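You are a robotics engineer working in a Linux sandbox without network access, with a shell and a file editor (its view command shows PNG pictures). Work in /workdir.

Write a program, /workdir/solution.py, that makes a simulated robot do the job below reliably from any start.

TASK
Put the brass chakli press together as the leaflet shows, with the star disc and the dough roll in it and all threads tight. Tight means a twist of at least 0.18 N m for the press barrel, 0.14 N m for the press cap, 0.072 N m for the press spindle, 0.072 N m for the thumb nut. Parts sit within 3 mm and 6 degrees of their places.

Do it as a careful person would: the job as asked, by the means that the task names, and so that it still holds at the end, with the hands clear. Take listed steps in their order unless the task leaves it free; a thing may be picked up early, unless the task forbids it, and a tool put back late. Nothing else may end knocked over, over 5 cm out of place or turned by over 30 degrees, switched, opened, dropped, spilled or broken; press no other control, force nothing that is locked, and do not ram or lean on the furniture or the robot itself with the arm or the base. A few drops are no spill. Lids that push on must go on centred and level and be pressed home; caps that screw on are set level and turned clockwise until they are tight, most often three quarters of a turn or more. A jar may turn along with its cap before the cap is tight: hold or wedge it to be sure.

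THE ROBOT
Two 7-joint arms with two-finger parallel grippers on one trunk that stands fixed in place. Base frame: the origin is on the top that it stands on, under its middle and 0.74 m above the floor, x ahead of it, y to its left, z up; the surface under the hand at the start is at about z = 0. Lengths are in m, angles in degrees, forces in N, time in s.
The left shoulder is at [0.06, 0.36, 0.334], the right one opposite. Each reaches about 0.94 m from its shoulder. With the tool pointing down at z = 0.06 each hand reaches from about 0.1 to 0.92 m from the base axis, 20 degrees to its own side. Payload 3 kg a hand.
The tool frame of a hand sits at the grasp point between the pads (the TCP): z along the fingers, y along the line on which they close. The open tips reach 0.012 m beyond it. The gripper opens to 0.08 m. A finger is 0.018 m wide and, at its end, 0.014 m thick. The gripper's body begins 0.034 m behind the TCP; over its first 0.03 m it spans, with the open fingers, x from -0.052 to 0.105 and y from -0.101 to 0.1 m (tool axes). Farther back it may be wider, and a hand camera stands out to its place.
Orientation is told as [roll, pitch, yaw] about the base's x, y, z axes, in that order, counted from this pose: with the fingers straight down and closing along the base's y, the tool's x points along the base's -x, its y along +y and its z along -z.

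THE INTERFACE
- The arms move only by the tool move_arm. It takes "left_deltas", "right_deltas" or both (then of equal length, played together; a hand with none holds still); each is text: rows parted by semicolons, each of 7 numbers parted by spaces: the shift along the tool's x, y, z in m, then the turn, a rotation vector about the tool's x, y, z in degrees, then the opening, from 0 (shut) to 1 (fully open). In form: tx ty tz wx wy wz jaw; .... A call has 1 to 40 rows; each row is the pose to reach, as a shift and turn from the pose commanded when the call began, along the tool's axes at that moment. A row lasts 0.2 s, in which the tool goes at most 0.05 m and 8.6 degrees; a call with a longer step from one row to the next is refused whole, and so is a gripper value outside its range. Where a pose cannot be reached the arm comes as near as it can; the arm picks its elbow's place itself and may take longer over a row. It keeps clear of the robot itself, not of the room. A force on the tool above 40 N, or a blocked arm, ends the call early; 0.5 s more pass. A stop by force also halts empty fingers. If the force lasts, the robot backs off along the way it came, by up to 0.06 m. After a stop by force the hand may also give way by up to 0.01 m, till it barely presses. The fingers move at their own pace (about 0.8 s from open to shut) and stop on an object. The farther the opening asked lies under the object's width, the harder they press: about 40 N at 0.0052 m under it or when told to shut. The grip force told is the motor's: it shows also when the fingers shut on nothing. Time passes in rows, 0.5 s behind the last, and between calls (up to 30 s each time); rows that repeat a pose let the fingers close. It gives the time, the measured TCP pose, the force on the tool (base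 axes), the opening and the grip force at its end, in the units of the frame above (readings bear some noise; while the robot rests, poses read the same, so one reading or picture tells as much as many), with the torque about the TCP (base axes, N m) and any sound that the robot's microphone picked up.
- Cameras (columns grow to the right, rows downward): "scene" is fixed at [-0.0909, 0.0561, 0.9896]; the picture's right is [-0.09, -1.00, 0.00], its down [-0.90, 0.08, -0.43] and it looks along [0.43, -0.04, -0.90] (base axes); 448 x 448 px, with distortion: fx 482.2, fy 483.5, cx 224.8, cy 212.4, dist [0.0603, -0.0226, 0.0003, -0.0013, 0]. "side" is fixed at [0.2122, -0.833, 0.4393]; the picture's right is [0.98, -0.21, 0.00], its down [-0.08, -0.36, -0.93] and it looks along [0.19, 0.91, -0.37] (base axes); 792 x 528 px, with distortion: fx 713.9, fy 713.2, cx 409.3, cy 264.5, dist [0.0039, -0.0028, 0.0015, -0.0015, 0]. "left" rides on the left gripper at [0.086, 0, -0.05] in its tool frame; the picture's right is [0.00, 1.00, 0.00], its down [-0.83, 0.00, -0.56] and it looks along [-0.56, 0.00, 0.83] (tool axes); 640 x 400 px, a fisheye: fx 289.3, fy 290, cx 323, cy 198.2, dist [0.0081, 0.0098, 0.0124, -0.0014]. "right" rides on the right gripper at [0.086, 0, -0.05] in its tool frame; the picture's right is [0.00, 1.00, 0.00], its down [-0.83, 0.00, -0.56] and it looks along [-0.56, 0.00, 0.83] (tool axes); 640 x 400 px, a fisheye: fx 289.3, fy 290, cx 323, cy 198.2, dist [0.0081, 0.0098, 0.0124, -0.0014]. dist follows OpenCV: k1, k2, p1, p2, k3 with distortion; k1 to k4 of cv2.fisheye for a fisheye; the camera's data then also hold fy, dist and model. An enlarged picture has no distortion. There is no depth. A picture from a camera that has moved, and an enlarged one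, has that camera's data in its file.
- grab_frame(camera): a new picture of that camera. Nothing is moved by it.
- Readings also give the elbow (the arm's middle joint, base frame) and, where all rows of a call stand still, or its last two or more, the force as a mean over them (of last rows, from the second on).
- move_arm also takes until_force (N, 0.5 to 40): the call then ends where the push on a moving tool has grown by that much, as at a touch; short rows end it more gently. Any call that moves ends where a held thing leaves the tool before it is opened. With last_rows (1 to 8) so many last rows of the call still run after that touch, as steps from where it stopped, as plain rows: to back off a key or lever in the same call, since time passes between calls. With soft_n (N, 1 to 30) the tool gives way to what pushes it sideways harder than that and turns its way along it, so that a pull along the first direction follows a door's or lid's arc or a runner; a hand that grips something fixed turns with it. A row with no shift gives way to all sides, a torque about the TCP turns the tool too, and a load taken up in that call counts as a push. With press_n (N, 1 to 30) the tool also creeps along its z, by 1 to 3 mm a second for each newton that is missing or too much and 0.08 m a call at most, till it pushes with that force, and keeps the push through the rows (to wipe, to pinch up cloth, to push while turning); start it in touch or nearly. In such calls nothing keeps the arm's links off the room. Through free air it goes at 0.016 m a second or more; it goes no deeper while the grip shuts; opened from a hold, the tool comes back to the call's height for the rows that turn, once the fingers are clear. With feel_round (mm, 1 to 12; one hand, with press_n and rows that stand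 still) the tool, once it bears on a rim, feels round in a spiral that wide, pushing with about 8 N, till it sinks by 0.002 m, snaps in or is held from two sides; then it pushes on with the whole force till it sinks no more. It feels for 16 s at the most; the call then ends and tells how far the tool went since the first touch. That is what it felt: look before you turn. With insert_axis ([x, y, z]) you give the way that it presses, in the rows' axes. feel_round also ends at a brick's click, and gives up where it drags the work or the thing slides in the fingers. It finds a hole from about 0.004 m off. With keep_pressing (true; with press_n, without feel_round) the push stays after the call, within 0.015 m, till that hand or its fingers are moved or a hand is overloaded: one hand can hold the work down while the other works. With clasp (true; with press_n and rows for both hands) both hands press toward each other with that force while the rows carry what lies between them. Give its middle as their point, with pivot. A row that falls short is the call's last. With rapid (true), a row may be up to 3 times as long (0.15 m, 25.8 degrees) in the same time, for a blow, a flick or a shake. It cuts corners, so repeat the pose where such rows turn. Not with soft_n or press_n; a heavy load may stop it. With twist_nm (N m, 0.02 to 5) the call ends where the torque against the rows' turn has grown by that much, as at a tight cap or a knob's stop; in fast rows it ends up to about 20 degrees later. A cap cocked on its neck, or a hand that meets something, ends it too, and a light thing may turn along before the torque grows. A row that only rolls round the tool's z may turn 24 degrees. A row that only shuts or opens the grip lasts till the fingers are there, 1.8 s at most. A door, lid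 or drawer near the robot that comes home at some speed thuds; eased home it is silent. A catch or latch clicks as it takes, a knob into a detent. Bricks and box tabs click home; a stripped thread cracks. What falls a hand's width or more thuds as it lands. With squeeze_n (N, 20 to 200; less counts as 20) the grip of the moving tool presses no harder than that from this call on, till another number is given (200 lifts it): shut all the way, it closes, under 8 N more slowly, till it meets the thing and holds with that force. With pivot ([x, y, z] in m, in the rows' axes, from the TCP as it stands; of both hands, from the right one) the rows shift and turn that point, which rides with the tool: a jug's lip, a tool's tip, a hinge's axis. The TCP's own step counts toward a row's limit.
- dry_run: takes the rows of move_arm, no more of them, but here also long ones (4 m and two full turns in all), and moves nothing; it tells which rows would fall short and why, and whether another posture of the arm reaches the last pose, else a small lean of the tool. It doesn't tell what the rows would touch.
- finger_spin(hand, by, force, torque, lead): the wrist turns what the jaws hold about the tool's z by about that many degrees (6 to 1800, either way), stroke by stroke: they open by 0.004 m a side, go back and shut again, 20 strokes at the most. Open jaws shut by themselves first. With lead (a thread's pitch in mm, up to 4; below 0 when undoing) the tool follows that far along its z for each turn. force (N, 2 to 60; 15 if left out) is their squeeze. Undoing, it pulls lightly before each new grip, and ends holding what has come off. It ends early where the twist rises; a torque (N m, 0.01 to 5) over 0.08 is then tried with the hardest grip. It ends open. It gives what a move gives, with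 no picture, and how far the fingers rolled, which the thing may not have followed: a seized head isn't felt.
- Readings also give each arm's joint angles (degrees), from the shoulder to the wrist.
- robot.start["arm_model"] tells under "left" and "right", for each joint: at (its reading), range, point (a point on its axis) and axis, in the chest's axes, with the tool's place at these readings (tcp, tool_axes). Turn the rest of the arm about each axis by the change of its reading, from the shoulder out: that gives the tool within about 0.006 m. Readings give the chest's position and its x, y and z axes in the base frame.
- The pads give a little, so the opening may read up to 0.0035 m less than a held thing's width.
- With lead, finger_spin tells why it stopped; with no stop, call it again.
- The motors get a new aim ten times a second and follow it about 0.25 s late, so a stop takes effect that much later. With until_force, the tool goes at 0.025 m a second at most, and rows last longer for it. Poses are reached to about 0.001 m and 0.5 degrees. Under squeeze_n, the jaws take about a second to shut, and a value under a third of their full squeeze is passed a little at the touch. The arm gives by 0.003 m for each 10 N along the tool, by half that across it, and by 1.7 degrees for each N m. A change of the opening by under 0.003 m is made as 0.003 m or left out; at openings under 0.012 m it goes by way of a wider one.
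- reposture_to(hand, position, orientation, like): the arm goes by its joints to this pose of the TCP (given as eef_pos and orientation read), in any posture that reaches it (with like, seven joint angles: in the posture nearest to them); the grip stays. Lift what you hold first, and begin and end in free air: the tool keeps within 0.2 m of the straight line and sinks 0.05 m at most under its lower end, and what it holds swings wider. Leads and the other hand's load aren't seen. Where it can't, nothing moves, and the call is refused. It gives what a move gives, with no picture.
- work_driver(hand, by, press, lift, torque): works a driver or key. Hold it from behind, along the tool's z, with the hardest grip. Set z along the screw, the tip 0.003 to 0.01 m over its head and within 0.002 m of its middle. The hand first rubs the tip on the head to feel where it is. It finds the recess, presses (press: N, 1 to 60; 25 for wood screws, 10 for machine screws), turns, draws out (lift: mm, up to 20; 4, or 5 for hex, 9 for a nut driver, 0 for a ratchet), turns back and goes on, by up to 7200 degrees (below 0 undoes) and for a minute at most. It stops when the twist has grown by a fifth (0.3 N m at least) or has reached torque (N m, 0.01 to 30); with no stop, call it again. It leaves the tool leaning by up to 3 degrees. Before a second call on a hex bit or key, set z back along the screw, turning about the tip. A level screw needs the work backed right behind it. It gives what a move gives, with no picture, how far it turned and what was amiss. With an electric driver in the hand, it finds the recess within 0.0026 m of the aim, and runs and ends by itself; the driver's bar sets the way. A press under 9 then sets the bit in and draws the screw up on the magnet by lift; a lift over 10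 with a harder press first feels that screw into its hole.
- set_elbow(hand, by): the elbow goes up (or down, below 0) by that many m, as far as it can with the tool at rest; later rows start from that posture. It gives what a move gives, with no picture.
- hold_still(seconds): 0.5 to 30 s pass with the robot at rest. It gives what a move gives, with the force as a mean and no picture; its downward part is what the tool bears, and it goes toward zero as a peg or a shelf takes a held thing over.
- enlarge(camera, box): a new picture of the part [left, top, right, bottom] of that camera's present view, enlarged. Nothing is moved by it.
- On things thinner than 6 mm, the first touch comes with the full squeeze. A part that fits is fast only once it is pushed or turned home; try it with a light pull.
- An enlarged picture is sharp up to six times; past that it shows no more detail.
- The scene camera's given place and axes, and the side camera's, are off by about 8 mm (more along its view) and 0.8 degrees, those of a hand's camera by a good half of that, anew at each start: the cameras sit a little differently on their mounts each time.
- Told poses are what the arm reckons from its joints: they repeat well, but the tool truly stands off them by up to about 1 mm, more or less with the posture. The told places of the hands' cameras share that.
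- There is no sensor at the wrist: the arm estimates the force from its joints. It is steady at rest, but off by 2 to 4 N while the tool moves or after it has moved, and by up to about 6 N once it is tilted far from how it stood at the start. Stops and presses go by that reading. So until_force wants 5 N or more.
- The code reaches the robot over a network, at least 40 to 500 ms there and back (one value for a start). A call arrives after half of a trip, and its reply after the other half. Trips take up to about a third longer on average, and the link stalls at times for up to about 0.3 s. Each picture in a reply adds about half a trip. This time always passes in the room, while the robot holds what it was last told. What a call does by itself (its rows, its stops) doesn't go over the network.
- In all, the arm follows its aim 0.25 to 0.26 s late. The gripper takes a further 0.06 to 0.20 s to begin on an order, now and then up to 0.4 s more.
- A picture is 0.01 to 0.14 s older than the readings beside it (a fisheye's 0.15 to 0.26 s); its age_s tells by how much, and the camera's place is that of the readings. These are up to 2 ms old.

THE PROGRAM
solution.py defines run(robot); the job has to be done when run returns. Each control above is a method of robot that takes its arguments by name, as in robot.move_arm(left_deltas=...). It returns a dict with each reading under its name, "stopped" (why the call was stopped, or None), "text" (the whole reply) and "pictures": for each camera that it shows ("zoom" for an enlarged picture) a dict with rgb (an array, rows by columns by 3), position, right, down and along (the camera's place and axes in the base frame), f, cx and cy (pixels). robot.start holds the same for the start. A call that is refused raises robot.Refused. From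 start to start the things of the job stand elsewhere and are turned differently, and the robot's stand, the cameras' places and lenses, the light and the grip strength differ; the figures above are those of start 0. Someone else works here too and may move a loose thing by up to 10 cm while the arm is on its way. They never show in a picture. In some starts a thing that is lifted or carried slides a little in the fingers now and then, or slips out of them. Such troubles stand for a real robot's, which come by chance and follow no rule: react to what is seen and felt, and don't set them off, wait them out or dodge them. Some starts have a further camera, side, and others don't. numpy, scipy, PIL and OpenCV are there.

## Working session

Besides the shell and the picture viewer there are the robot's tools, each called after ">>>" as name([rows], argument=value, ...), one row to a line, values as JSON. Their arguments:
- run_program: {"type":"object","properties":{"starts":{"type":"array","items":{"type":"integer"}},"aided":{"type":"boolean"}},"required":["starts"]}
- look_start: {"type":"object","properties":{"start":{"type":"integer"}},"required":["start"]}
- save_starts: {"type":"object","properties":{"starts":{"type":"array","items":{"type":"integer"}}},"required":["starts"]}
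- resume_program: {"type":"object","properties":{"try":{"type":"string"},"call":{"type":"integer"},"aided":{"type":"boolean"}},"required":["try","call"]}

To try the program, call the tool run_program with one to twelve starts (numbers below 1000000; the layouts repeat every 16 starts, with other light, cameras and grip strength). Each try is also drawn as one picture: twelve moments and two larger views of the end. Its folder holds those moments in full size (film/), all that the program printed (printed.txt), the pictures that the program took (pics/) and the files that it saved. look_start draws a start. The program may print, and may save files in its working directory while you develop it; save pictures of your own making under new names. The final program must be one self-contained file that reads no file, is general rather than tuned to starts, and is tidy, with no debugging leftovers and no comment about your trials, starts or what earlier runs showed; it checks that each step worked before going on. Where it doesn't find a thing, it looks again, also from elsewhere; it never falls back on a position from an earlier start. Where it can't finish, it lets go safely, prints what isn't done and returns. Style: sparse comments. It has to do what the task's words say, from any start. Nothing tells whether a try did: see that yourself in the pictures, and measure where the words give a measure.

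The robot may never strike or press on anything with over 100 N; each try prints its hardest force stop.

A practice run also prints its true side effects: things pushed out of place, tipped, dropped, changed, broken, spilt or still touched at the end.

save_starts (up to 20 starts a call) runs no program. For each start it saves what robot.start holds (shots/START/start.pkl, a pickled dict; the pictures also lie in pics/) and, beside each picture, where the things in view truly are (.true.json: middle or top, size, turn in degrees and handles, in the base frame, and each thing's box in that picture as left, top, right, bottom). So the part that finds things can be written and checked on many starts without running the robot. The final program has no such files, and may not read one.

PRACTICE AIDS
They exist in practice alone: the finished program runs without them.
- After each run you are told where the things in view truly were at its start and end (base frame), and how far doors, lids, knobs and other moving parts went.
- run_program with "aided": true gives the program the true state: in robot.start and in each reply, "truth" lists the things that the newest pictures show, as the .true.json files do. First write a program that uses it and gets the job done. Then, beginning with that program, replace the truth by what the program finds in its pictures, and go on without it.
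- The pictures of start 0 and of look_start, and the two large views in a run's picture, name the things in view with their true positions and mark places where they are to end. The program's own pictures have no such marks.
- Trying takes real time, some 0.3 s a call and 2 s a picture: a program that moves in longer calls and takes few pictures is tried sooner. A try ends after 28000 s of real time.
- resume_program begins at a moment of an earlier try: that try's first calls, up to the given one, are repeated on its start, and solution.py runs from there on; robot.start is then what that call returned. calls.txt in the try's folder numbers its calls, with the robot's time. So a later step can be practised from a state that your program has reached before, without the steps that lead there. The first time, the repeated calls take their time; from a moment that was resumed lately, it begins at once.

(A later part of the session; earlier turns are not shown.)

```bash
cd /workdir; cat src/d_shapes.py src/e_vision.py
```

```text
# ---------------------------------------------------------------- the things

def lathe(*profile, x=0.0, sides=60):
    """A convex turned piece from (radius, height) pairs in mm."""
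    a = np.linspace(0, 2 * np.pi, sides, endpoint=False)
    rings = [np.column_stack([x + r * np.cos(a), r * np.sin(a), np.full(sides, z)]) for r, z in profile]
    return np.vstack(rings) * MM, True


def slab(corners, low, high, rounding=0.0):
    a = np.linspace(0, 2 * np.pi, 24 if rounding else 1, endpoint=False)
    rim = (np.array(corners)[:, None] + rounding * np.column_stack([np.cos(a), np.sin(a)])).reshape(-1, 2)
    rim = cv2.convexHull(rim.astype(np.float32))[:, 0]
    return np.vstack([np.column_stack([rim, np.full(len(rim), z)]) for z in (low, high)]) * MM, False


def oblong(x, y):
    return [(x, y), (-x, y), (-x, -y), (x, -y)]


class Shape:
    """A union of convex pieces. Its origin is the middle of its foot and z is its axis.

    With bright, only so many of the pieces have a colour whose edge can be told.
    """

    def __init__(self, name, pieces, middle, bore=(), tint="brass", turned=True, members=(), bright=None):
        self.name, self.tint, self.turned, self.solids = name, tint, turned, pieces
        self.members, self.bright = (self, *members), bright
        self.pieces = [points for points, _ in pieces]
        self.bore = [points for points, _ in bore]
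        self.points = np.vstack(self.pieces)
        self.middle = np.array(middle) * MM
        self.height = self.points[:, 2].max()
        self.reach = norm(self.points - self.middle).max()
        self.blocks = [((p.max(0) + p.min(0)) / 2, (p.max(0) - p.min(0)) / 2, is_round) for p, is_round in pieces]

    def distance(self, points, pieces=None):
        nearest = np.inf
        for centre, half, is_round in self.blocks[:pieces]:
            d = np.abs(points - centre)
            if is_round:
                d, half = np.stack([np.hypot(d[..., 0], d[..., 1]), d[..., 2]], axis=-1), half[1:]
            d = d - half
            nearest = np.minimum(nearest, norm(np.maximum(d, 0)) + np.minimum(d.max(axis=-1), 0))
        return nearest

    def rests(self):
        """The poses in which it lies still on the plane z = 0, with its middle over the origin."""
        found = []
        tilts = np.arange(0.0, 360.0, 1.0)
        heights = np.array([-apply(turn(EX, t), self.points - self.middle)[:, 2].min() for t in tilts])
        for k, tilt in enumerate(tilts):
            around = heights[np.arange(k - 8, k + 9) % len(tilts)]
            if heights[k] <= around.min() and min(around[0], around[-1]) > heights[k] + 0.05 * MM:
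                if tilt <= 180 or not self.turned:
                    found.append(shift(z=heights[k]) @ turn(EX, tilt) @ pose(-self.middle))
        return found


RING = Shape("ring", [lathe((28.4, 0), (29, 0.6), (29, 13.4), (28.4, 14))], (0, 0, 6),
             bore=[lathe((19, 0)), lathe((19, 3)), lathe((25.5, 13.5))])
RING_FACE = Shape("ring", [lathe((29, 13.4), (28.4, 14))], (0, 0, 6), bore=[lathe((19, 3))], tint="lit",
                  members=[RING])
DISC = Shape("star disc", [lathe((24, 0), (24, 2))], (0, 0, 1))
FULL_RING = Shape("ring", RING.solids, (0, 0, 6), members=[RING, DISC])
SPARE = Shape("spare disc", DISC.solids, (0, 0, 1))
BARREL = Shape("barrel", [lathe((24.6, 0), (25, 8), (25, 82), (24.6, 90))], (0, 0, 45))
BORE = 22 * MM
DOUGH = Shape("dough roll", [lathe((17.5, 0), (19.5, 2.6), (20.4, 25), (19.5, 47.3), (17.8, 49.6))],
              (0, 0, 25), tint="dough")
PISTON = Shape("piston", [lathe((21.5, 0), (21.5, 2.4), (7, 4)), lathe((7, 4), (7, 31.5), (6, 32.5), sides=36)],
               (0, 0, 8.5))
CAP = Shape("cap", [lathe((29, 0), (29, 11.5), (27.5, 13)), lathe((11, 13), (11, 27), sides=36)], (0, 0, 11))
SPINDLE_HEAD = [lathe((9, 70), (9, 82), sides=36), lathe((4.96, 82), (4.96, 94), sides=24),
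                lathe((3, 94), (3, 101), (2, 102.5), sides=24)]
SPINDLE = Shape("spindle", [lathe((4.9, 0), (4.9, 70), sides=24), *SPINDLE_HEAD], (0, 0, 56))
KNOB_PIECE = lathe((6, 8), (8.3, 13.5), (9, 37), (8.3, 40.5), (6, 43), x=60, sides=36)
CRANK = Shape("crank", [slab([(x, side * y) for side in (-1, 1) for x, y in ((-5, 6.4), (11, 6), (62, 2.4))], 0, 8, 5),
                        lathe((9.9, 8), (9.9, 11.2), (9.1, 12), sides=36), KNOB_PIECE], (28, 0, 7),
              turned=False, bright=2)
KNOB = Shape("knob", [KNOB_PIECE], (60, 0, 25), members=[CRANK])
NUT = Shape("thumb nut", [lathe((8, 0), (8, 4.2), sides=36), lathe((11.5, 4.2), (11.5, 12.8), (8.9, 17), sides=36)],
            (0, 0, 9.5))

BOARD = Shape("board", [slab(oblong(100, 95), 0, 8, 15)], (0, 0, 4), tint="white", turned=False)
HOLDER = Shape("holder", [lathe((17, 0), (15, 36))], (0, 0, 18), tint="white")
PEDESTAL = Shape("pedestal", [lathe((14, 0), (14, 14))], (0, 0, 7), tint="white")
LEAFLET = Shape("leaflet", [(np.array([(x, y, z) for y in (-0.21, 0.21)
                                       for x, z in ((0, 0), (0.193, 0), (0.19, 0.265))]), False)],
                (96, 0, 0), tint="white", turned=False)
LEAFLET_SLOPE = unit((-0.265, 0, 0.187))


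def stack(parts):
    """One shape for parts that stand on a common axis, given with the heights of their feet."""
    solids = [(points + (0, 0, height), is_round) for shape, height in parts
              for points, is_round in shape.solids[:shape.bright]]
    top = max(points[:, 2].max() for points, _ in solids)
    shapes = [shape for shape, _ in parts]
    return Shape("press", solids, (0, 0, top / 2 / MM), turned=CRANK not in shapes, members=[*shapes, DISC, DOUGH, PISTON])


@dataclass(eq=False)
class Thing:
    shape: Shape
    where: np.ndarray
    quality: float = 0.0

    @property
    def middle(self):
        return apply(self.where, self.shape.middle)

    @property
    def points(self):
        return apply(self.where, self.shape.points)

    @property
    def top(self):
        return self.points[:, 2].max()

    def moved(self, change):
        return replace(self, where=change @ self.where)

    def spun(self, degrees):
        return replace(self, where=self.where @ turn(EZ, degrees))

    def turned(self, axis, degrees):
        return self.moved(pose(self.middle) @ turn(axis, degrees) @ pose(-self.middle))

    def distance(self, points):
        local = apply(inverse(self.where), points)
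        d = self.shape.distance(local)
        return np.maximum(d, local @ LEAFLET_SLOPE) if self.shape is LEAFLET else d


# ---------------------------------------------------------------- seeing

def ramp(x, low, high):
    return np.clip((x - low) / (high - low), 0, 1)


def hues(rgb):
    """Yellowness, which wood and white share and brass exceeds, and depth of colour."""
    red, green, blue = np.moveaxis(np.log(cv2.GaussianBlur(rgb.astype(np.float32), (0, 0), 0.7) + 5), -1, 0)
    return 2 * green - red - blue, red - blue


def learn_colours(hand, views):
    upper = np.vstack([v.rgb[:len(v.rgb) * 3 // 5] for v in views])
    yellow, deep = (h[upper.max(axis=2) > 35] for h in hues(upper))
    bright = upper.min(axis=2)[upper.max(axis=2) > 35]
    white = np.median(deep[bright > np.percentile(bright, 93)])
    hand.colours = np.median(yellow), white, np.percentile(deep[deep > white + 0.3], 70)


def likeness(view, tint):
    """For each pixel, how much it looks like brass, dough, the crank's knob or a white board."""
    if not view.maps:
        plain, white, wood = view.hand.colours
        yellow, deep = hues(view.rgb)
        yellow, light = yellow - plain, view.rgb[..., :2].min(axis=2)
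        glare = light > np.clip(1.3 * np.percentile(light, 95), 205, 247)
        brass = np.maximum(ramp(yellow, 0.12, 0.4), ramp(deep - wood, 0.3, 0.6) * ramp(yellow, -0.45, -0.3))
        brass[glare] = np.maximum(brass[glare], 0.6)
        knob = ramp(-cv2.GaussianBlur(yellow, (0, 0), 1.2), 0.1, 0.22) * ramp(deep - white, 0.25, 0.45)
        glow = view.rgb[..., 1] - view.rgb[..., 2].astype(np.float32)
        pale = ramp(deep - white, 0.36, 0.14) * (1 - brass)
        maps = {"lit": ramp(glow, 0, np.median(glow[brass > 0.9]) + 1 if brass.max() > 0.9 else 80),
                "brass": brass, "dough": ramp(yellow, 0.08, 0.3), "knob": knob, "white": pale,
                "bare": np.maximum(pale, brass)}
        view.maps.update({key: np.uint8(255 * value) for key, value in maps.items()})
    return view.maps[tint]


def sample(picture, pixels):
    flat = np.clip(pixels, -1e4, 1e4).astype(np.float32).reshape(-1, 2)
    padded = np.zeros((-(-len(flat) // 256) * 256 + 256, 2), np.float32)
    padded[:len(flat)] = flat
    values = cv2.remap(picture, padded.reshape(-1, 256, 2), None, cv2.INTER_LINEAR, borderMode=cv2.BORDER_REPLICATE)
    return values.reshape(len(padded), -1)[:len(flat)].reshape(pixels.shape[:-1] + picture.shape[2:]) / np.float32(255)


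def hand_boxes(gap):
    """The fingers and the palm, as boxes (low corner, high corner) in the tool's frame."""
    boxes = [((-0.034, -0.103, -0.11), (0.034, 0.103, -0.0335))]
    for x, y, z in (((0.0098, (-0.001, 0.0145), (-0.009, 0.0125))), (0.0105, (0.002, 0.021), (-0.02, -0.005)),
                    (0.0115, (0.0, 0.028), (-0.036, -0.018))):
        boxes += [((-x, gap / 2 + y[0], z[0]), (x, gap / 2 + y[1], z[1])),
                  ((-x, -gap / 2 - y[1], z[0]), (x, -gap / 2 - y[0], z[1]))]
    return np.array(boxes)


def pierces(eye, points, boxes):
    rays = points - eye
    slowness = 1 / np.where(np.abs(rays) < 1e-9, 1e-9, rays)
    hit = np.zeros(len(points), bool)
    for low, high in boxes:
        a, b = (low - eye) * slowness, (high - eye) * slowness
        enter, leave = np.minimum(a, b).max(axis=1), np.maximum(a, b).min(axis=1)
        hit |= (enter < leave) & (leave > 0) & (enter < 1)
    return hit


def hidden(view, points):
    """Which points the robot itself hides from a view."""
    eye = view.camera[:3, 3]
    to_tool = inverse(view.tool)
    hit = pierces(apply(to_tool, eye), apply(to_tool, points), hand_boxes(view.gap))
    length = norm(points - eye)
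    rays = (points - eye) / length[:, None]
    centres, radii = view.shades[:, :3] - eye, view.shades[:, 3]
    ahead = (centres @ view.camera[:3, 2] > 0) & (norm(centres) > radii)
    for centre, radius in zip(centres[ahead], radii[ahead]):
        along = rays @ centre
        hit |= (along > 0) & (along < length) & (centre @ centre - along ** 2 < radius ** 2)
    return hit


def hull(points, view, camera):
    pixels = view.project(points, camera)
    order = cv2.convexHull(pixels.astype(np.float32), returnPoints=False)[:, 0]
    order = np.append(order, order[0])
    sides = np.diff(pixels[order], axis=0)
    return points[order], pixels[order][:-1], unit(sides[:, ::-1] * (1, -1)), norm(sides)


def outside(pixels, corners, normals):
    return (pixels @ normals.T - np.sum(corners * normals, axis=1)).max(axis=1)


def masks(view, shape):
    """The silhouettes of the other known things, against which no edge can be told."""
    pieces = [apply(t.where, piece) for t in view.others if t.shape not in shape.members for piece in t.shape.pieces]
    return [hull(piece, view, view.camera)[1:3] for piece in pieces
            if np.all((piece - view.camera[:3, 3]) @ view.camera[:3, 2] > 0.01)
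            and view.inside(view.project(piece), -len(view.rgb) // 4).any()]


def outline(shape, where, view, camera, count, covers=()):
    """Points on the visible silhouette of a shape, their pixels and outward normals."""
    solids = [hull(apply(where, piece), view, camera) for piece in shape.pieces]
    bores = [hull(apply(where, loop), view, camera) for loop in shape.bore]
    spacing = max(sum(h[3].sum() for h in solids) / count, 1.0)
    found = []
    for group, sign in ((solids, 1), (bores, -1)):
        for own in group[:shape.bright]:
            corners, _, normals, lengths = own
            ends = np.cumsum(lengths)
            along = np.arange(min(spacing, ends[-1]) / 2, ends[-1], spacing)
            k = np.searchsorted(ends, along)
            points = corners[k + 1] + ((ends[k] - along) / lengths[k])[:, None] * (corners[k] - corners[k + 1])
            pixels = view.project(points, camera)
            keep = view.inside(pixels, 4)
            for other in group:
                if other is not own:
                    keep &= sign * outside(pixels + 0.3 * sign * normals[k], *other[1:3]) > 0
            found.append(np.hstack([points, pixels, sign * normals[k]])[keep])
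    found = np.vstack(found)
    for cover in covers:
        found = found[outside(found[:, 3:5], *cover) > 2]
    found = found[~hidden(view, found[:, :3]) & ((found[:, :3] - camera[:3, 3]) @ camera[:3, 2] > 0.02)]
    return found[:, :3], found[:, 3:5], found[:, 5:]


def find_edges(view, tint, pixels, normals, reach):
    """Along each normal: how far out the thing's edge lies, in pixels, and how clear it is."""
    stride = max(reach / 10, 0.7)
    width = 3
    offsets = stride * np.arange(-np.ceil(reach / stride) - width + 0.5, np.ceil(reach / stride) + width)
    profile = sample(likeness(view, tint), pixels[:, None] + offsets[:, None] * normals[:, None])
    total = np.pad(np.cumsum(profile, axis=1), ((0, 0), (1, 0)))
    drop = (2 * total[:, width:-width] - total[:, :-2 * width] - total[:, 2 * width:]) / width
    places = offsets[width - 1:-width] + stride / 2
    best = np.argmax(drop * np.exp(-0.4 * (places / reach) ** 2), axis=1)
    rows = np.arange(len(pixels))
    edge, clarity = places[best], ramp(drop[rows, best], 0.15, 0.55)
    if stride < 1.5:
        fine = np.arange(-4, 4.1, 0.5)
        colours = sample(view.rgb, pixels[:, None] + (edge[:, None] + fine)[..., None] * normals[:, None])
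        slope = norm(colours[:, 3:] - colours[:, :-3])
        middles = (fine[3:] + fine[:-3]) / 2
        peak = np.argmax(slope * np.exp(-0.5 * (middles / 1.8) ** 2), axis=1)
        near = np.abs(middles - middles[peak][:, None]) < 1.1
        weight = near * np.maximum(slope - 0.5 * slope[rows, peak][:, None], 0) + 1e-9
        edge = edge + weight @ middles / weight.sum(axis=1)
        clarity = clarity * (0.25 + 0.75 * ramp(slope[rows, peak], 0.015, 0.06))
    return edge, clarity


def fit(thing, views, reaches, slack=(0.03, 30.0), wobble=0.3 * MM, count=120, calibrate=False):
    """Moves a thing till its outline meets the edges in all views.

    slack tells how far it may shift (m) and turn (degrees), in all or for each of the base's axes;
    wobble how far each camera may stand off its told place. With calibrate, the mount moves too.
    """
    shape, where = thing.shape, thing.where
    covers = [masks(view, shape) for view in views]
    sigma = np.concatenate([np.broadcast_to(slack[0], 3), np.radians(np.broadcast_to(slack[1], 3)),
                            np.full(3, 0.008), np.full(3, 0.015), np.full(3 * len(views), wobble)])
    if not calibrate:
        sigma[6:12] = 1e-8
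    moved = np.zeros(len(sigma))
    support = seen = 0.0
    for reach in reaches:
        middle = apply(where, shape.middle)
        rows, misses, weights, scales, allowed = [], [], [], [], []
        for k, view in enumerate(views):
            camera = pose(moved[12 + 3 * k:15 + 3 * k]) @ view.camera
            scale = view.f / norm(middle - camera[:3, 3])
            points, pixels, normals = outline(shape, where, view, camera, count, covers[k])
            if len(points) < 5:
                continue
            span = max(reach * scale, 2.5)
            miss, clarity = find_edges(view, shape.tint, pixels, normals, span)
            local = apply(inverse(camera), points)
            pull = view.f / local[:, 2:] * np.column_stack([normals, -np.sum(normals * local[:, :2], 1) / local[:, 2]])
            world = pull @ camera[:3, :3].T
            row = np.zeros((len(points), len(sigma)))
            push = -world @ camera[:3, :3]
            row[:, :12] = np.hstack([world, np.cross(points - middle, world),
                                     push, np.cross(local, push)])
            row[:, 12 + 3 * k:15 + 3 * k] = -world
            rows.append(row), misses.append(miss), weights.append(clarity)
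            scales.append(np.full(len(points), max(0.3 * span, 0.8)))
            allowed.append(np.full(len(points), max(0.5 * span, 0.6 * MM * scale, 1.3)))
        if not rows:
            return Thing(shape, where, 0.0)
        rows, misses, weights, scales = (np.concatenate(part) for part in (rows, misses, weights, scales))
        rows, step = rows * sigma, np.zeros(len(sigma))
        for tightness in (2.0, 1.0, 0.7):
            agree = 1 / (1 + ((misses - rows @ step) / (tightness * scales)) ** 2) ** 2
            weighted = rows.T * (weights * agree * 40 / count / scales ** 2)
            step = np.linalg.solve(weighted @ rows + np.eye(len(sigma)), weighted @ misses - moved / sigma)
        support = np.sum((weights > 0.2) * (np.abs(misses - rows @ step) < np.concatenate(allowed)))
        seen = len(misses)
        step *= sigma
        moved += step
        where = pose(middle) @ twist(step[:6]) @ pose(-middle) @ where
        if calibrate:
            views[0].hand.mount = views[0].hand.mount @ twist(step[6:12])
    return Thing(shape, where, support / max(seen, 0.3 * count))


COARSE = np.array([9, 7, 5, 4, 3, 2, 1.5]) * MM
FINE = np.array([4, 3, 2, 1.4, 1, 0.7, 0.5, 0.4]) * MM


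def open_centre(disc, views):
    """How much of a disc's middle is cut out."""
    a = np.linspace(0, 2 * np.pi, 16, endpoint=False)
    spots = apply(disc.where, [(r * np.cos(b), r * np.sin(b), DISC.height / 2) for r in (2 * MM, 4 * MM) for b in a])
    values = [sample(likeness(v, "brass"), v.project(spots)).mean() for v in views
              if v.inside(v.project(spots)).all() and not hidden(v, spots).any()]
    return 1 - np.median(values) if values else 0.0


def bead_lead(barrel, views):
    """By how many times the shading is rougher at the barrel's upper end, where the bead belongs."""
    roughness = np.full(2, 0.003)
    for view in views:
        eye = apply(inverse(barrel.where), view.camera[:3, 3])
        around = np.arctan2(eye[1], eye[0]) + np.radians(np.arange(-50, 51, 4))[:, None]
        band = np.arange(10.5, 21, 0.5)
        for end, heights in enumerate((band, 90 - band)):
            spots = np.stack(np.broadcast_arrays(25 * np.cos(around), 25 * np.sin(around), heights), axis=-1) * MM
            shade = sample(cv2.GaussianBlur(view.rgb, (0, 0), 1), view.project(apply(barrel.where, spots)))
            shade = cv2.blur(np.log(shade.sum(axis=-1) + 0.05), (1, 5))
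            roughness[end] += np.median(np.abs(shade[:, 4:] - 2 * shade[:, 2:-2] + shade[:, :-4]).mean(axis=1))
    return roughness[1] / roughness[0]


def contrast(view, starts, ends):
    """How clearly the picture changes across each of some straight edges."""
    a, b = view.project(starts), view.project(ends)
    along = a[..., None, :] + np.linspace(0.1, 0.9, 12)[:, None] * (b - a)[..., None, :]
    width = max(1.5, 0.25 * MM * view.f / norm(np.mean(starts.reshape(-1, 3), axis=0) - view.camera[:3, 3]))
    across = width * unit((b - a)[..., ::-1] * (1, -1))[..., None, :]
    near, far = (np.log(sample(view.rgb, along + side * across) + 0.03) for side in (-1, 1))
    return np.sqrt(norm((near - far).mean(axis=-2)))


def rim_height(views, mouth, radius, heights):
    """The height at which a round edge shows best down the barrel, whose mouth is at the given point."""
    offsets = np.vstack([np.zeros(3), ring_of(6, 0.8 * MM), ring_of(8, 1.5 * MM)])
    rims = np.array([ring_of(16, radius, z) for z in heights])[:, None] + offsets[:, None] + mouth * (1, 1, 0)
    score = 0
    for view in views:
        eye = view.camera[:3, 3]
        crossing = eye + (rims - eye) * (mouth[2] - eye[2]) / (rims[..., 2:] - eye[2])
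        shown = norm(crossing - mouth) < BORE - 1 * MM
        shown &= np.roll(shown, 1, axis=2)
        edges = contrast(view, rims, np.roll(rims, 1, axis=2))
        score = score + np.sum(edges * shown, axis=2) / np.maximum(shown.sum(axis=2), 5)
    return heights[score.max(axis=1).argmax()]


def find_star(views, centre):
    """The middle of the star's hole near the ring's centre, or None."""
    across = np.arange(-12, 12.1, 0.5)
    spots = centre + MM * np.stack(np.meshgrid(across, across, np.arange(2.0, 18.0, 0.5)), axis=-1).reshape(-1, 3)
    score = 0
    for view in views:
        brass, size = likeness(view, "brass"), view.f * MM / norm(centre - view.camera[:3, 3])
        wide, narrow = (sample(cv2.GaussianBlur(brass, (0, 0), s * size), view.project(spots)) for s in (7, 3.5))
        score = score + (wide - narrow) / len(views)
    best = spots[score.argmax()]
    around = np.mean([sample(likeness(v, "brass"), v.project(best + ring_of(24, 0.013))) for v in views])
    return best if score.max() > 0.15 and around > 0.6 else None
```

```bash
cd /workdir; cat src/f_find.py src/g_motion.py
```

```text
# ---------------------------------------------------------------- finding things in wide views

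class Plan:
    """The table top seen from above, as a grid on which the views vote."""

    def __init__(self, views, low, high, cell):
        self.views, self.low, self.cell = views, np.array(low), cell
        axes = [np.arange(a, b, cell) for a, b in zip(low, high)]
        self.grid = np.stack(np.meshgrid(*axes, indexing="ij"), axis=-1)
        self.layers, self.sights = {}, {}
        self.unexplained = [np.full(view.rgb.shape[:2], 255, np.uint8) for view in views]

    def sight(self, z):
        """For each view, the cells that it sees at this height and their pixels."""
        if z not in self.sights:
            points = np.column_stack([self.grid.reshape(-1, 2), np.full(self.grid[..., 0].size, z)])
            self.sights[z] = []
            for view in self.views:
                pixels = view.project(points)
                seen = view.inside(pixels, 1)
                seen[seen] = ~hidden(view, points[seen])
                self.sights[z].append((seen, pixels[seen]))
        return self.sights[z]

    def layer(self, tint, z):
        """How well the views agree that the tint fills each cell at this height."""
        if (tint, z) not in self.layers:
            total, count = np.zeros((2, self.grid[..., 0].size))
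            for view, unexplained, (seen, pixels) in zip(self.views, self.unexplained, self.sight(z)):
                weight = sample(unexplained, pixels)
                total[seen] += weight * sample(likeness(view, tint), pixels)
                count[seen] += weight
            agreed = (total / np.maximum(count, 1)) ** 3 * (count > min(2, len(self.views)) - 0.5)
            self.layers[tint, z] = agreed.reshape(self.grid.shape[:2]).astype(np.float32)
        return self.layers[tint, z]

    def explain(self, things):
        """Takes known things out of the views, so that smaller ones stand out."""
        self.layers.clear()
        for view, unexplained in zip(self.views, self.unexplained):
            for piece in (apply(thing.where, piece) for thing in things for piece in thing.shape.pieces):
                if np.all((piece - view.camera[:3, 3]) @ view.camera[:3, 2] > 0.02):
                    corners = cv2.convexHull(np.int32(np.round(view.project(piece))))
                    cv2.fillConvexPoly(unexplained, corners, 0)
                    cv2.polylines(unexplained, [corners], True, 0, 4)

    def match(self, shape, where, heights, tint, band):
        """For each cell, how well a shape set there is filled inside and free around."""
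        n = int(np.ceil((norm(apply(where, shape.points)[:, :2]).max() + band) / self.cell))
        patch = np.stack(np.meshgrid(*[np.arange(-n, n + 1) * self.cell] * 2, indexing="ij"), axis=-1)
        score, inner, outer = [], 0, 0
        for z in heights:
            local = apply(inverse(where), np.dstack([patch, np.full(patch.shape[:2], z)]))
            filled = shape.distance(local, shape.bright) < 0.3 * self.cell
            if shape.bore:
                filled &= norm(local[..., :2]) > 0.019
            around = cv2.distanceTransform(np.uint8(~filled), cv2.DIST_L2, 3) * self.cell
            free = (around > 1.1 * self.cell) & (around < band + self.cell)
            score.append((self.layer(tint, z), filled, free))
            inner, outer = inner + filled.sum(), outer + free.sum()
        return sum(cv2.filter2D(layer, -1, np.float32(filled / max(inner, 1) - 0.8 * free / max(outer, 1)),
                                borderType=cv2.BORDER_CONSTANT) for layer, filled, free in score)

    def peaks(self, scores, poses, count, apart):
        best, which = np.max(scores, axis=0), np.argmax(scores, axis=0)
        found = []
        for _ in range(count):
            cell = np.unravel_index(best.argmax(), best.shape)
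            if best[cell] < 0.12:
                break
            found.append((best[cell], shift(*self.grid[cell]) @ poses[which[cell]]))
            best[norm(self.grid - self.grid[cell]) < apart] = -1
        return found


FLAT = ((0.03, 0.03, 0.0005), (0.05, 0.05, 10))


def find_furniture(views):
    """The leaflet on its easel and the two boards."""
    plan = Plan(views, (0.05, -0.55), (0.75, 0.6), 6 * MM)
    poses = [turn(EZ, yaw) for yaw in range(-30, 31, 3)]
    found = plan.peaks([plan.match(LEAFLET, p, [0.002], "bare", 0.02) for p in poses], poses, 2, 0.05)
    leaflets = [fit(Thing(LEAFLET, where), views, 2 * COARSE, FLAT, 1 * MM) for _, where in found]
    if not leaflets:
        raise Trouble("the leaflet is not in sight")
    leaflet = max(leaflets, key=lambda t: t.quality)
    plan.explain([leaflet])
    poses = [turn(EZ, yaw) for yaw in range(-90, 90, 5)]
    scores = [plan.match(BOARD, p, [0.006], "bare", 0.015) for p in poses]
    boards = [max((fit(Thing(BOARD, where @ turn(EZ, yaw)), views, 1.5 * COARSE, FLAT, 1 * MM) for yaw in (0, 90)),
                  key=lambda t: t.quality) for _, where in plan.peaks(scores, poses, 2, 0.2)]
    return leaflet, boards


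def ground(boards, points, inset=0.0):
    """The height of whatever flat top lies under the points."""
    points = np.array(points, float)
    points[..., 2] = BOARD.height / 2
    over = [np.zeros(points.shape[:-1], bool)] + [board.distance(points) < -inset for board in boards]
    return BOARD.height * np.any(over, axis=0)


def airborne(boards, thing):
    return np.min(thing.points[:, 2] - ground(boards, thing.points, 0.003))


def filling(thing, views, tint):
    """The mean likeness of a tint inside a thing's silhouette."""
    inner = np.vstack([p[::7] * 0.75 + 0.25 * p.mean(axis=0) for p in thing.shape.pieces[:thing.shape.bright]])
    if thing.shape.bore:
        inner[:, :2] = unit(inner[:, :2]) * 0.025
    points = apply(thing.where, inner)
    values = []
    for view in views:
        pixels = view.project(points)
        seen = view.inside(pixels) & ~hidden(view, points)
        for cover in masks(view, thing.shape):
            seen &= outside(pixels, *cover) > 0
        values += list(sample(likeness(view, tint), pixels[seen]))
    return np.mean(values) if values else 0.0


def judge(thing, views):
    """Weighs a fit's edges by how well its colour suits the part."""
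    suits = ramp(filling(thing, views, thing.shape.tint), 0.2, 0.8)
    if thing.shape is CRANK:
        knob = Thing(KNOB, thing.where)
        suits *= 0.5 + 0.5 * ramp(filling(knob, views, "knob") - 0.3 * filling(knob, views, "white"), 0.0, 0.25)
    return replace(thing, quality=thing.quality * suits)


def candidates(plan, shape, boards, count=3):
    """Fits of a part at the likeliest places, for each way in which it can rest."""
    found = []
    rests = shape.rests()
    lifts = [0.004] * len(rests)
    if shape is DISC:
        rests, lifts = [rests[0]] * 2, [0.004, BOARD.height + PEDESTAL.height]
    if shape is SPINDLE:
        lifts[0] = BOARD.height
    for rest, lift in zip(rests, lifts):
        on_axis = shape.turned and abs(rest[2, 2]) > 0.99
        poses = [shift(z=lift) @ turn(EZ, yaw) @ rest for yaw in ([0] if on_axis else range(0, 360, 15))]
        top = apply(poses[0], np.vstack(shape.pieces[:shape.bright]))[:, 2].max()
        heights = [z for z in (0.005, 0.011, 0.017, 0.023, 0.032, 0.044, 0.06, 0.08, 0.1) if lift < z < top]
        if shape is SPINDLE and on_axis:
            heights = [z for z in heights if z > 0.05]
        scores = [plan.match(shape, p, heights, shape.tint, 0.006) for p in poses]
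        peaks = plan.peaks(scores, poses, count + 2 * (shape is DISC) + on_axis, 0.025)
        for score, where in peaks:
            if score > 0.5 * peaks[0][0]:
                thing = Thing(shape, where)
                ways = [thing] + [thing.turned(EZ, 180)] * (shape is CRANK)
                found += [refit(way, plan.views, boards) for way in ways]
    return found


def refit(thing, views, boards):
    near = sorted(views, key=lambda v: norm(v.camera[:3, 3] - thing.middle))
    near = [v for v in near if v.inside(v.project(thing.middle), 5) and not hidden(v, thing.middle[None])[0]][:4]
    thing = judge(fit(thing, near, COARSE, (0.01, 15), 0.7 * MM, 60), near)
    air = airborne(boards, thing)
    afloat = abs(air) > 0.005 and not (thing.shape is DISC and abs(air - PEDESTAL.height) < 0.004)
    return replace(thing, quality=thing.quality * (0.5 if afloat else 1) * (len(near) > 1))


def overlap(a, b):
    """How deep two things stand in each other."""
    if norm(a.middle - b.middle) > a.shape.reach + b.shape.reach:
        return 0.0
    if norm(a.middle - b.middle) < 0.014:
        return np.inf
    return -min(x.distance(np.vstack([apply(y.where, y.shape.points[::5]), y.middle])).min() for x, y in ((a, b), (b, a)))


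def choose(found, wanted, known=()):
    """The best fits that do not stand in each other, as many of each shape as wanted."""
    chosen = []
    for thing in sorted(found, key=lambda t: -t.quality * t.shape.reach ** 0.15):
        room = wanted.count(thing.shape) > sum(t.shape is thing.shape for t in chosen)
        if room and thing.quality > 0.25 and all(overlap(thing, t) < 0.004 for t in [*chosen, *known]):
            chosen.append(thing)
    return chosen


# ---------------------------------------------------------------- keeping clear

def hand_balls(gap):
    """The gripper as balls (x, y, z, radius) in the tool's frame; the pads come first."""
    half = gap / 2 / MM
    pads = [(x, side * (half + y), z, 3) for side in (-1, 1) for x in (-6, 0, 6) for y in (3, 11) for z in (9, 2, -5)]
    rest = [(x, side * (half + y), z, 7) for side in (-1, 1) for x in (-4, 4)
            for y, z in ((13, -13), (15, -21), (10, -29), (20, -29))]
    rest += [(x, y, -44, 10) for x in (-12, 12) for y in range(-91, 92, 14)]
    rest += [(x, y, z, 18) for y in range(-84, 85, 21) for z in (-55, -78, -100)
             for x in (np.interp(abs(y), (16, 84), (-34, -12)), np.interp(abs(y), (40, 84), (17, 11)))]
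    rest += [(93, 0, -61, 25), (62, 0, -78, 12), (42, 0, -85, 12), (-40, 35, -135, 28), (-40, -35, -135, 28)]
    return np.array(pads + rest) * MM


PAD_BALLS = 36
POST = np.array([(0.02, 0, 0.04, 0.07), (0.035, 0, 0.09, 0.05)] + [(0, 0, z, 0.045) for z in np.arange(0.12, 0.9, 0.04)])


def between(points, radii, balls):
    squares = np.sum(points ** 2, -1)[..., None] + np.sum(balls[:, :3] ** 2, -1) - 2 * points @ balls[:, :3].T
    return (np.sqrt(np.maximum(squares, 0)) - balls[:, 3]).min(axis=-1) - radii


class Room:
    """What is known to stand on the table, and the ways round it."""

    def __init__(self, hands):
        self.hands = hands
        self.leaflet = None
        self.boards, self.stands, self.things, self.press = [], [], [], []
        feet = [(*hand.arm.shoulder[:2], z, 0.104) for hand in hands for z in np.arange(0.0, 0.19, 0.03)]
        self.solid = np.vstack([POST, feet] + [hand.arm.column for hand in hands])
        self.barred = {hand: [] for hand in hands}
        self.setbacks, self.dice = 0, np.random.default_rng(0)

    def whim(self, size=None):
        """A chance cost, so that what has failed is not done again in just the same way."""
        return 0.5 * min(self.setbacks, 3) * self.dice.random(size)

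    def workers(self):
        """The hands that can work at the press, each with a handicap: near its shoulder an arm folds up too far."""
        apart = {hand: norm((self.press[0].where[:3, 3] - hand.arm.shoulder)[:2]) for hand in self.hands}
        return {hand: 3 * ramp(distance, 0.45, 0.33) for hand, distance in apart.items() if distance > 0.33}

    def clearance(self, points, radii, skip=(), floor=True, extra=None):
        """The least distance of each set of balls from the table, the robot's trunk and all things.

        An extra thing stands in for the known one of its shape.
        """
        radii = np.broadcast_to(radii, points.shape[:-1])
        room = np.minimum(points[..., 2] - radii if floor else np.inf, between(points, radii, self.solid))
        if self.leaflet is not None:
            unseen_corner = np.maximum(0.38 - points[..., 0], 0.55 - np.abs(points[..., 1]))
            behind_leaflet = self.leaflet.middle[0] + 0.09 - points[..., 0]
            room = np.minimum(room, np.minimum(unseen_corner, behind_leaflet) - radii)
        things = [t for t in self.things if extra is None or t.shape is not extra.shape]
        for thing in [self.leaflet, *self.boards, *self.stands, *things, extra, *self.press]:
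            if thing is not None and thing.shape not in skip:
                near = norm(points - thing.middle) - radii < thing.shape.reach + 0.1
                room[near] = np.minimum(room[near], thing.distance(points[near]) - radii[near])
        return room.min(axis=-1)

    def tool_clearance(self, tools, gap, load=None, **options):
        balls = hand_balls(gap)
        if load is not None:
            points = apply(load.where, load.shape.points[::9])
            balls = np.vstack([balls, np.column_stack([points, np.zeros(len(points))])])
        tools = np.asarray(tools)
        return np.concatenate([self.clearance(balls[:, :3] @ part[:, :3, :3].transpose(0, 2, 1) + part[:, None, :3, 3],
                                              balls[:, 3], **options) for part in np.array_split(tools, len(tools) // 200 + 1)])

    def arm_clearance(self, hand, postures, planning=False):
        """How far an arm stays from the room, itself and the other arm, which plans take as parked."""
        arm, other = hand.arm, hand.other
        idle = PARKED if planning else other.joints
        links, tools = arm.balls(postures), arm.forward(postures)
        balls = hand_balls(FULL_GAP)[PAD_BALLS::3]
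        palm = balls[:, :3] @ tools[:, :3, :3].transpose(0, 2, 1) + tools[:, None, :3, 3]
        outer = arm.link_of > 3
        room = self.clearance(links[:, outer], arm.radii[outer])
        room = np.minimum(room, between(links, arm.radii, POST).min(axis=1))
        neighbour = np.vstack([np.c_[other.arm.balls(idle)[0], other.arm.radii],
                               np.c_[apply(other.arm.forward(idle)[0], balls[:, :3]), balls[:, 3]]])
        for points, radii in ((links, arm.radii), (palm, balls[:, 3])):
            room = np.minimum(room, between(points, radii, neighbour).min(axis=1) - 0.012)
        for posture in self.barred[hand]:
            room = np.where(np.abs(postures - posture).max(axis=1) < 4, -1, room)
        inner = slice(0, 10)
        own = norm(palm[:, :, None] - links[:, None, inner]) - balls[:, 3, None] - arm.radii[inner]
        return np.minimum(room, own.min(axis=(1, 2)))

    def postures(self, hand, paths, near=None):
        """For each path of tool poses the easiest clear postures along it, and a cost (inf where there are none)."""
        paths = np.asarray(paths)
        q, cost = hand.arm.postures(paths[:, 0])
        kinds = cost.shape[1]
        q, cost = q.reshape(-1, 7), cost.ravel()
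        if near is not None:
            cost = cost + norm((q - near) * (1, 1, 1, 1, 1, 1, 0.4)) / 150
        along = np.repeat(q[:, None], paths.shape[1], axis=1)
        for k in range(paths.shape[1]):
            live = np.flatnonzero(np.isfinite(cost))
            if len(live) == 0:
                break
            if k:
                along[live, k], reached = hand.arm.solve(paths[live // kinds, k], along[live, k - 1], rounds=8)
                fine = reached & (hand.arm.margin(along[live, k]).min(axis=1) > 2.5)
                cost[live] += np.where(fine, np.maximum(0, hand.arm.strain(along[live, k]) - cost[live]), np.inf)
            room = self.arm_clearance(hand, along[live, k], planning=True)
            cost[live] += np.where(room > 0.004, 1 - ramp(room, 0.004, 0.03), np.inf)
        best = cost.reshape(-1, kinds).argmin(axis=1) + kinds * np.arange(len(paths))
        return along[best], cost[best]

    def passable(self, hand, a, b, margin):
        count = int(np.abs(b - a).max() / 2.5) + 2
        postures = np.linspace(a, b, count)
        tools = hand.arm.forward(postures)
        places = tools[:, :3, 3]
        needed = np.minimum(margin + 0.1 * norm(places - places[0]), margin + 0.1 * norm(places - places[-1]))
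        return bool(places[:, 2].min() > min(places[0, 2], places[-1, 2], 0.35) - 0.02
                    and np.all(self.tool_clearance(tools, hand.opening, hand.load) >= np.minimum(needed, 0.025))
                    and np.all(self.arm_clearance(hand, postures) >= min(margin, 0.002)))

    def route(self, hand, goal):
        """Postures that lead to the goal without a touch, by the shortest of some ways."""
        start = hand.joints
        ends = hand.arm.forward(np.array([start, goal]))
        margin = min(0.008, self.tool_clearance(ends, hand.opening, hand.load).min() - 0.002,
                     self.arm_clearance(hand, np.array([start, goal])).min() - 0.002)
        if self.passable(hand, start, goal, margin):
            return [goal]
        stops = []
        for q, tool in zip((start, goal), ends):
            raised = np.array([shift(z=rise) @ tool for rise in (0.05, 0.12, 0.22)])
            found, reached = hand.arm.solve(raised, np.tile(q, (3, 1)), 0.5, 20)
            stops.append([q] + list(found[reached]))
        middle = ends[:, :3, 3].mean(axis=0)
        spots = [(x, y, z) for x in (0.3, 0.42) for y in (middle[1], *ends[:, 1, 3]) for z in (0.3, 0.42)]
        found, cost = self.postures(hand, [[pointing_down(spot, 0)] for spot in spots])
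        overhead = [np.append(q[0, :6], (start[6] + goal[6]) / 2) for q in found[np.isfinite(cost)]]
        overhead.append(PARKED)
        ways = [[start, a, *via, b, goal] for a in stops[0] for b in stops[1] for via in [[]] + [[q] for q in overhead]]
        tested = {}
        for way in sorted(ways, key=lambda w: sum(d + 25 * (d > 0) for d in np.abs(np.diff(w, axis=0)).max(axis=1))):
            legs = [(a, b) for a, b in zip(way, way[1:]) if a is not b]
            for a, b in legs:
                if (id(a), id(b)) not in tested:
                    tested[id(a), id(b)] = self.passable(hand, a, b, margin)
                if not tested[id(a), id(b)]:
                    break
            else:
                return [b for _, b in legs]
        raise Trouble(f"no clear way for the {hand.name} arm")

    def drive(self, hand, goal):
        if np.abs(goal - hand.joints).max() > (3.0 if goal is PARKED else 0.3):
            for posture in self.route(hand, goal):
                try:
                    hand.repose(posture)
                except Trouble:
                    self.barred[hand] += [posture] * (posture is not PARKED)
                    raise

    def travel(self, hand, goal):
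        self.drive(hand.other, PARKED)
        self.drive(hand, goal)

    def look(self, hand, points, margin):
        holders = [t for t in self.stands if t.shape is HOLDER]
        return hand.look(points, margin, [*self.things, *self.press, *holders])

    def circle(self, hand, tools, swing):
        """Two clear postures at the lowest of some tool poses, with the wrist rolled between them, or None."""
        paths = np.array([[tool @ turn(EZ, roll) for roll in (0, swing / 2, swing)] for tool in tools])
        near = self.tool_clearance(paths.reshape(-1, 4, 4), hand.opening, hand.load)
        paths = paths[near.reshape(-1, 3).min(axis=1) > 0.012]
        if len(paths):
            postures, cost = self.postures(hand, paths, hand.joints)
            if np.isfinite(cost.min()):
                return postures[np.argmin(cost + 20 * paths[:, 0, 2, 3] + self.whim(len(cost))), [0, 2]]
        return None

    def vantage(self, hand, eyes, target):
        """The easiest clear posture in which the camera looks at the target from one of the given places."""
        tools = np.array([frame(eye, np.subtract(target, eye)) @ turn(EZ, roll) @ turn(EX, -10) @ inverse(LENS)
                          for eye in eyes for roll in range(0, 360, 30)])
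        tools = tools[self.tool_clearance(tools, hand.opening, hand.load) > 0.02]
        if len(tools):
            found, cost = self.postures(hand, tools[:, None], hand.joints)
            cost = cost + (angle(tools[:, :3, 2], -EZ) / 45) ** 2
            if np.isfinite(cost.min()):
                return found[cost.argmin(), 0]
        raise Trouble(f"the {hand.name} camera cannot get to look there")
```

```bash
cd /workdir; cat src/h_grips.py
```

```text
# ---------------------------------------------------------------- choosing grips

@dataclass(eq=False)
class Grip:
    """The tool on a part: turned round the part's axis, then slanted off it about the closing line."""
    where: np.ndarray
    width: float
    around: float
    slant: float
    back: float


def grips(width, height, slants=(0,), backs=(0,), arounds=range(0, 360, 15), x=0, tip=0):
    return [Grip(shift(x * MM, 0, height * MM) @ turn(EZ, around) @ turn(EY, slant) @ turn(EX, tip)
                 @ pose(axes=TOOL_DOWN) @ shift(z=-back * MM), width * MM, around, slant, back)
            for around in arounds for slant in slants for back in backs]


def either_way(low, high, step=5):
    return sorted({sign * slant for slant in range(low, high + 1, step) for sign in (-1, 1)})


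def by_the_ends(length, x=0):
    return [grip for tip in (-90, 90) for grip in grips(length, length / 2, backs=SHALLOW, x=x, tip=tip)]


SKIM = 6.5
SHALLOW = (0, 3, 6, 8.5)
ANY_SLANT = either_way(0, 180, 10)
WORKING_GRIPS = {
    DISC: grips(48, 8) + grips(48, 8, backs=(SKIM,)), BARREL: grips(50, 78), DOUGH: grips(39.5, 48),
    PISTON: grips(14, 29), CAP: grips(22, 27), SPINDLE: grips(18, 79), CRANK: grips(20, 14, arounds=(0,)),
    NUT: grips(23, 14.5),
}
RIGHTING_GRIPS = {
    DISC: [],
    BARREL: grips(50, 74, either_way(25, 70)) + grips(50, 16, either_way(110, 155)),
    DOUGH: grips(40.5, 31, either_way(0, 75)),
    PISTON: grips(14, 24, either_way(0, 110), SHALLOW),
    CAP: grips(58, 7, either_way(0, 180), SHALLOW) + grips(22, 22, either_way(0, 60), SHALLOW),
    SPINDLE: grips(18, 76, either_way(25, 75), SHALLOW),
    CRANK: grips(17.5, 30, either_way(0, 130), SHALLOW, x=60),
    NUT: grips(23, 9, either_way(0, 180), SHALLOW),
}
SHIFTING_GRIPS = {
    DISC: [],
    BARREL: [grip for height in (14, 30, 45, 60, 76) for grip in grips(50, height, ANY_SLANT, (0, 4, 7))],
    DOUGH: grips(40.5, 25, ANY_SLANT, SHALLOW) + by_the_ends(49.6),
    PISTON: grips(14, 20, ANY_SLANT, SHALLOW) + grips(43, 1.5, ANY_SLANT, SHALLOW) + by_the_ends(32.5),
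    CAP: grips(58, 7, ANY_SLANT, SHALLOW) + grips(22, 22, ANY_SLANT, SHALLOW),
    SPINDLE: grips(18, 76, ANY_SLANT, SHALLOW) + grips(9.8, 56, ANY_SLANT, SHALLOW),
    CRANK: (grips(17.5, 30, ANY_SLANT, SHALLOW, x=60) + grips(20, 6, ANY_SLANT, SHALLOW, (0, 180))
            + by_the_ends(8, x=30)),
    NUT: grips(23, 9, ANY_SLANT, SHALLOW) + grips(23, 13, ANY_SLANT, SHALLOW) + by_the_ends(17),
}
MAY_LEAN = {BARREL: 5, DOUGH: 10, PISTON: 25, CAP: 25, SPINDLE: 0, CRANK: 20, NUT: 20, DISC: 0}
APPROACH = 0.05


@dataclass
class Pick:
    cost: float
    grip: Grip
    opening: float
    hand: Hand = None
    postures: np.ndarray = None


def tidy_frame(thing):
    """Gives a round part the frame whose x points highest, so that grips square to the table are among its grips."""
    if not thing.shape.turned:
        return thing
    where = thing.where
    if thing.shape is DOUGH and where[2, 2] < -0.5:
        where = flipped(thing).where
    return replace(thing, where=frame(where[:3, 3], where[:3, 2], EZ if abs(where[2, 2]) < 0.97 else EX))


def level(thing):
    return thing.turned(np.cross(thing.where[:3, 2], EZ), lean(thing.where))


def flipped(thing):
    middle = shift(z=thing.shape.height / 2)
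    return replace(thing, where=thing.where @ middle @ turn(EX, 180) @ inverse(middle))


def clear_picks(room, thing, choice):
    """The grips that the open hand can get to without a touch, the best first."""
    air = airborne(room.boards, thing)
    thing = thing.moved(shift(z=-air * (abs(air) < 0.003)))
    choice = [g for g in choice if thing.where[2] @ g.where[:, 2] < -0.45 and abs(thing.where[2] @ g.where[:, 1]) < 0.55]
    picks = []
    for spare, extra in ((0.016, 0.0), (0.008, 0.8)):
        for width in {g.width for g in choice}:
            group, opening = [g for g in choice if g.width == width], min(width + spare, FULL_GAP)
            tools = np.array([thing.where @ g.where for g in group])
            near = np.full(len(group), np.inf)
            for back in (0, 0.015, 0.03, APPROACH):
                live = np.flatnonzero(near > 0.0012)
                if len(live):
                    open_hand = tools[live] @ shift(z=-back)
                    near[live] = np.minimum(near[live], room.tool_clearance(open_hand, opening, extra=thing))
            picks += [Pick(g.back / 6 + extra + 2 * (1 - ramp(d, 0.001, 0.007)) + 3 * abs(t[2, 1]) + (t[2, 2] + 1), g, opening)
                      for g, d, t in zip(group, near, tools) if d > 0.0012]
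    return sorted(picks, key=lambda p: p.cost)


def reachable_picks(room, thing, picks, hands):
    """The picks with the hand and the postures for each, the best first. hands tells each hand's handicap."""
    found = []
    for hand, handicap in hands.items() if picks else ():
        tools = [thing.where @ p.grip.where for p in picks]
        postures, costs = room.postures(hand, [[t @ shift(z=-APPROACH), t, shift(z=0.07) @ t] for t in tools])
        found += [replace(p, cost=p.cost + cost + handicap + room.whim(), hand=hand, postures=q)
                  for p, q, cost in zip(picks, postures, costs) if np.isfinite(cost)]
    return sorted(found, key=lambda p: p.cost)


def sampled(picks, batch):
    """One of four batches, each with some of the best picks and some from all over the rest."""
    return picks[batch:32:4] + picks[32 + batch::max(4, len(picks) // 32)]


def grounded(shape, where):
    """The same pose with the part's middle over the origin and its lowest point at z = 0."""
    middle = apply(where, shape.middle)
    return shift(-middle[0], -middle[1], -apply(where, shape.points)[:, 2].min()) @ where


def way_to_set_down(thing, grip, tilt):
    """A pose in which the part can be let go with the hand clear of a flat top, and its cost.

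    The pose is near to the given tilt; without one, the part keeps its own.
    """
    balls = hand_balls(min(grip.width + 0.016, FULL_GAP))
    best = None, np.inf
    for leaning in range(0, 1 if tilt is None else MAY_LEAN[thing.shape] + 1, 5):
        aim = thing.where if tilt is None else turn(EY, -np.sign(grip.slant) * (tilt + leaning)) @ turn(EZ, -grip.around)
        where = grounded(thing.shape, aim)
        tool = where @ grip.where
        drop = max(0.0, 0.0025 - np.min(apply(tool, balls[:, :3])[:, 2] - balls[:, 3]))
        cost = leaning / 8 + drop / 0.003
        if tool[2, 2] < -0.4 and drop < (0.002 if thing.shape in (BARREL, DOUGH) else 0.005) and cost < best[1]:
            best = shift(z=drop) @ where, cost
    return best


def free_spots(room, shape, upright):
    """Level places with room round them to set a part down and take it again from above."""
    if shape is SPINDLE and upright:
        spots = np.array([t.where[:3, 3] for t in room.stands if t.shape is HOLDER]).reshape(-1, 3)
        return spots, np.zeros(len(spots))
    spots = np.array([(x, y, 0.0) for x in np.arange(0.17, 0.45, 0.02) for y in np.arange(-0.36, 0.37, 0.02)])
    spread = norm((shape.points - shape.middle)[:, :2]).max() if upright else shape.reach
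    heights = ground(room.boards, spots[:, None] + ring_of(12, spread + 0.008))
    spots[:, 2] = heights[:, 0]
    space = room.clearance(spots[:, None] + (0, 0, 0.02), 0.0, [BOARD, shape], floor=False) - spread
    handy = [np.abs(norm((spots - hand.arm.shoulder)[:, :2]) - 0.52) < 0.18 for hand in room.workers()]
    keep = (np.ptp(heights, axis=1) == 0) & (space > 0.02) & np.any(handy, axis=0)
    return spots[keep], 2 * (1 - ramp(space[keep], 0.02, 0.07))


def plan_set_down(room, pick, thing, where):
    """Places at which the held part can be set down in that pose, the best first, each with its cost and postures."""
    spots, costs = free_spots(room, thing.shape, lean(where) < 45)
    costs = costs + 4 * norm(spots - thing.middle) + 6 * np.maximum(0, norm(spots[:, :2] - (0.3, 0)) - 0.15)
    order = np.argsort(costs)[:36]
    places = np.array([pose(spots[k]) @ turn(EZ, yaw) @ where for k in order for yaw in range(0, 360, 30)])
    if not len(places):
        return []
    tools = places @ pick.grip.where
    near = np.minimum(*(room.tool_clearance(tools @ shift(z=-back), pick.opening, skip=[thing.shape]) for back in (0, APPROACH)))
    start = thing.where @ pick.grip.where
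    swing = norm(rotvec(start[:3, :3].T @ tools[:, :3, :3]))
    costs = np.where(near > 0.0015, np.repeat(costs[order], 12) + 2 * (1 - ramp(near, 0.002, 0.012)) + 0.3 * swing, np.inf)
    costs = costs.reshape(-1, 12)
    best = [12 * spot + yaw for yaw in range(12) for spot in np.argsort(costs[:, yaw])[[0, len(costs) // 4]]
            if np.isfinite(costs[spot, yaw])]
    if not best:
        return []
    paths = [[shift(z=APPROACH) @ tools[k], tools[k], tools[k] @ shift(z=-APPROACH)] for k in best]
    postures, strain = room.postures(pick.hand, paths, pick.postures[-1])
    total = costs.ravel()[best] + strain
    return [(total[k], places[best[k]], postures[k]) for k in np.argsort(total) if np.isfinite(total[k])]


def settled(room, thing):
    """How a part comes to rest when it is let go."""
    thing = level(thing) if lean(thing.where) < 45 else thing
    return tidy_frame(thing.moved(shift(z=ground(room.boards, thing.middle) - thing.points[:, 2].min())))


def working_pick(room, thing, hands):
    """The best grip for working a part that stands upright into the press, or None."""
    workers = dict.fromkeys(hands, 3.0) if thing.shape is DISC else {}
    workers.update(room.workers())
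    hands = {hand: cost + workers[hand] for hand, cost in hands.items() if hand in workers}
    picks = clear_picks(room, thing, WORKING_GRIPS[thing.shape]) if lean(thing.where) < 35 else []
    for batch in (picks[:24], picks[24:]):
        for pick in reachable_picks(room, thing, batch, hands):
            return pick
    return None


def moves(room, thing, hands, choice, tilt):
    """Ways to take a part and set it down at a tilt: the part, the pick, the place and the postures there."""
    things = [thing] + [tidy_frame(flipped(thing))] * int(thing.shape is DOUGH and abs(thing.where[2, 2]) < 0.5)
    options = []
    for variant in things:
        picks, ways = clear_picks(room, variant, choice), {}
        for pick in picks:
            ways[pick.grip] = ways.get(pick.grip) or way_to_set_down(variant, pick.grip, tilt)
            pick.cost += ways[pick.grip][1]
        options.append((variant, sorted((p for p in picks if np.isfinite(p.cost)), key=lambda p: p.cost), ways))
    for batch in range(4):
        found = [(variant, pick, ways[pick.grip][0]) for variant, picks, ways in options
                 for pick in reachable_picks(room, variant, sampled(picks, batch), hands)]
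        plans = []
        for variant, pick, where in sorted(found, key=lambda f: f[1].cost)[:8]:
            places = plan_set_down(room, pick, variant, where)
            if places:
                plans.append((pick.cost + places[0][0], variant, pick, places))
            if len(plans) == 3:
                break
        if plans:
            _, variant, pick, places = min(plans, key=lambda p: p[0])
            yield from ((variant, pick, place, postures) for _, place, postures in places[:12:2])


def plan_move(room, thing, hands):
    """A move that stands the part upright, or else one after which that can be done."""
    shape, both = thing.shape, dict.fromkeys(room.hands, 0.0)
    kinds = [(RIGHTING_GRIPS, 0)] + [(RIGHTING_GRIPS, 90)] * int(lean(thing.where) > 120) + [(SHIFTING_GRIPS, None)]
    doubtful = []
    for choice, tilt in kinds:
        for plan in moves(room, thing, hands, choice[shape], tilt):
            then = settled(room, Thing(shape, plan[2]))
            if lean(then.where) < 45:
                leads_on = working_pick(room, then, both)
            else:
                leads_on = any(moves(room, then, both, RIGHTING_GRIPS[shape], 90 * (lean(then.where) > 120)))
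            if leads_on:
                return plan
            doubtful.append(plan)
    if not doubtful:
        raise Trouble(f"the {shape.name} cannot be taken where it lies")
    return doubtful[0]
```

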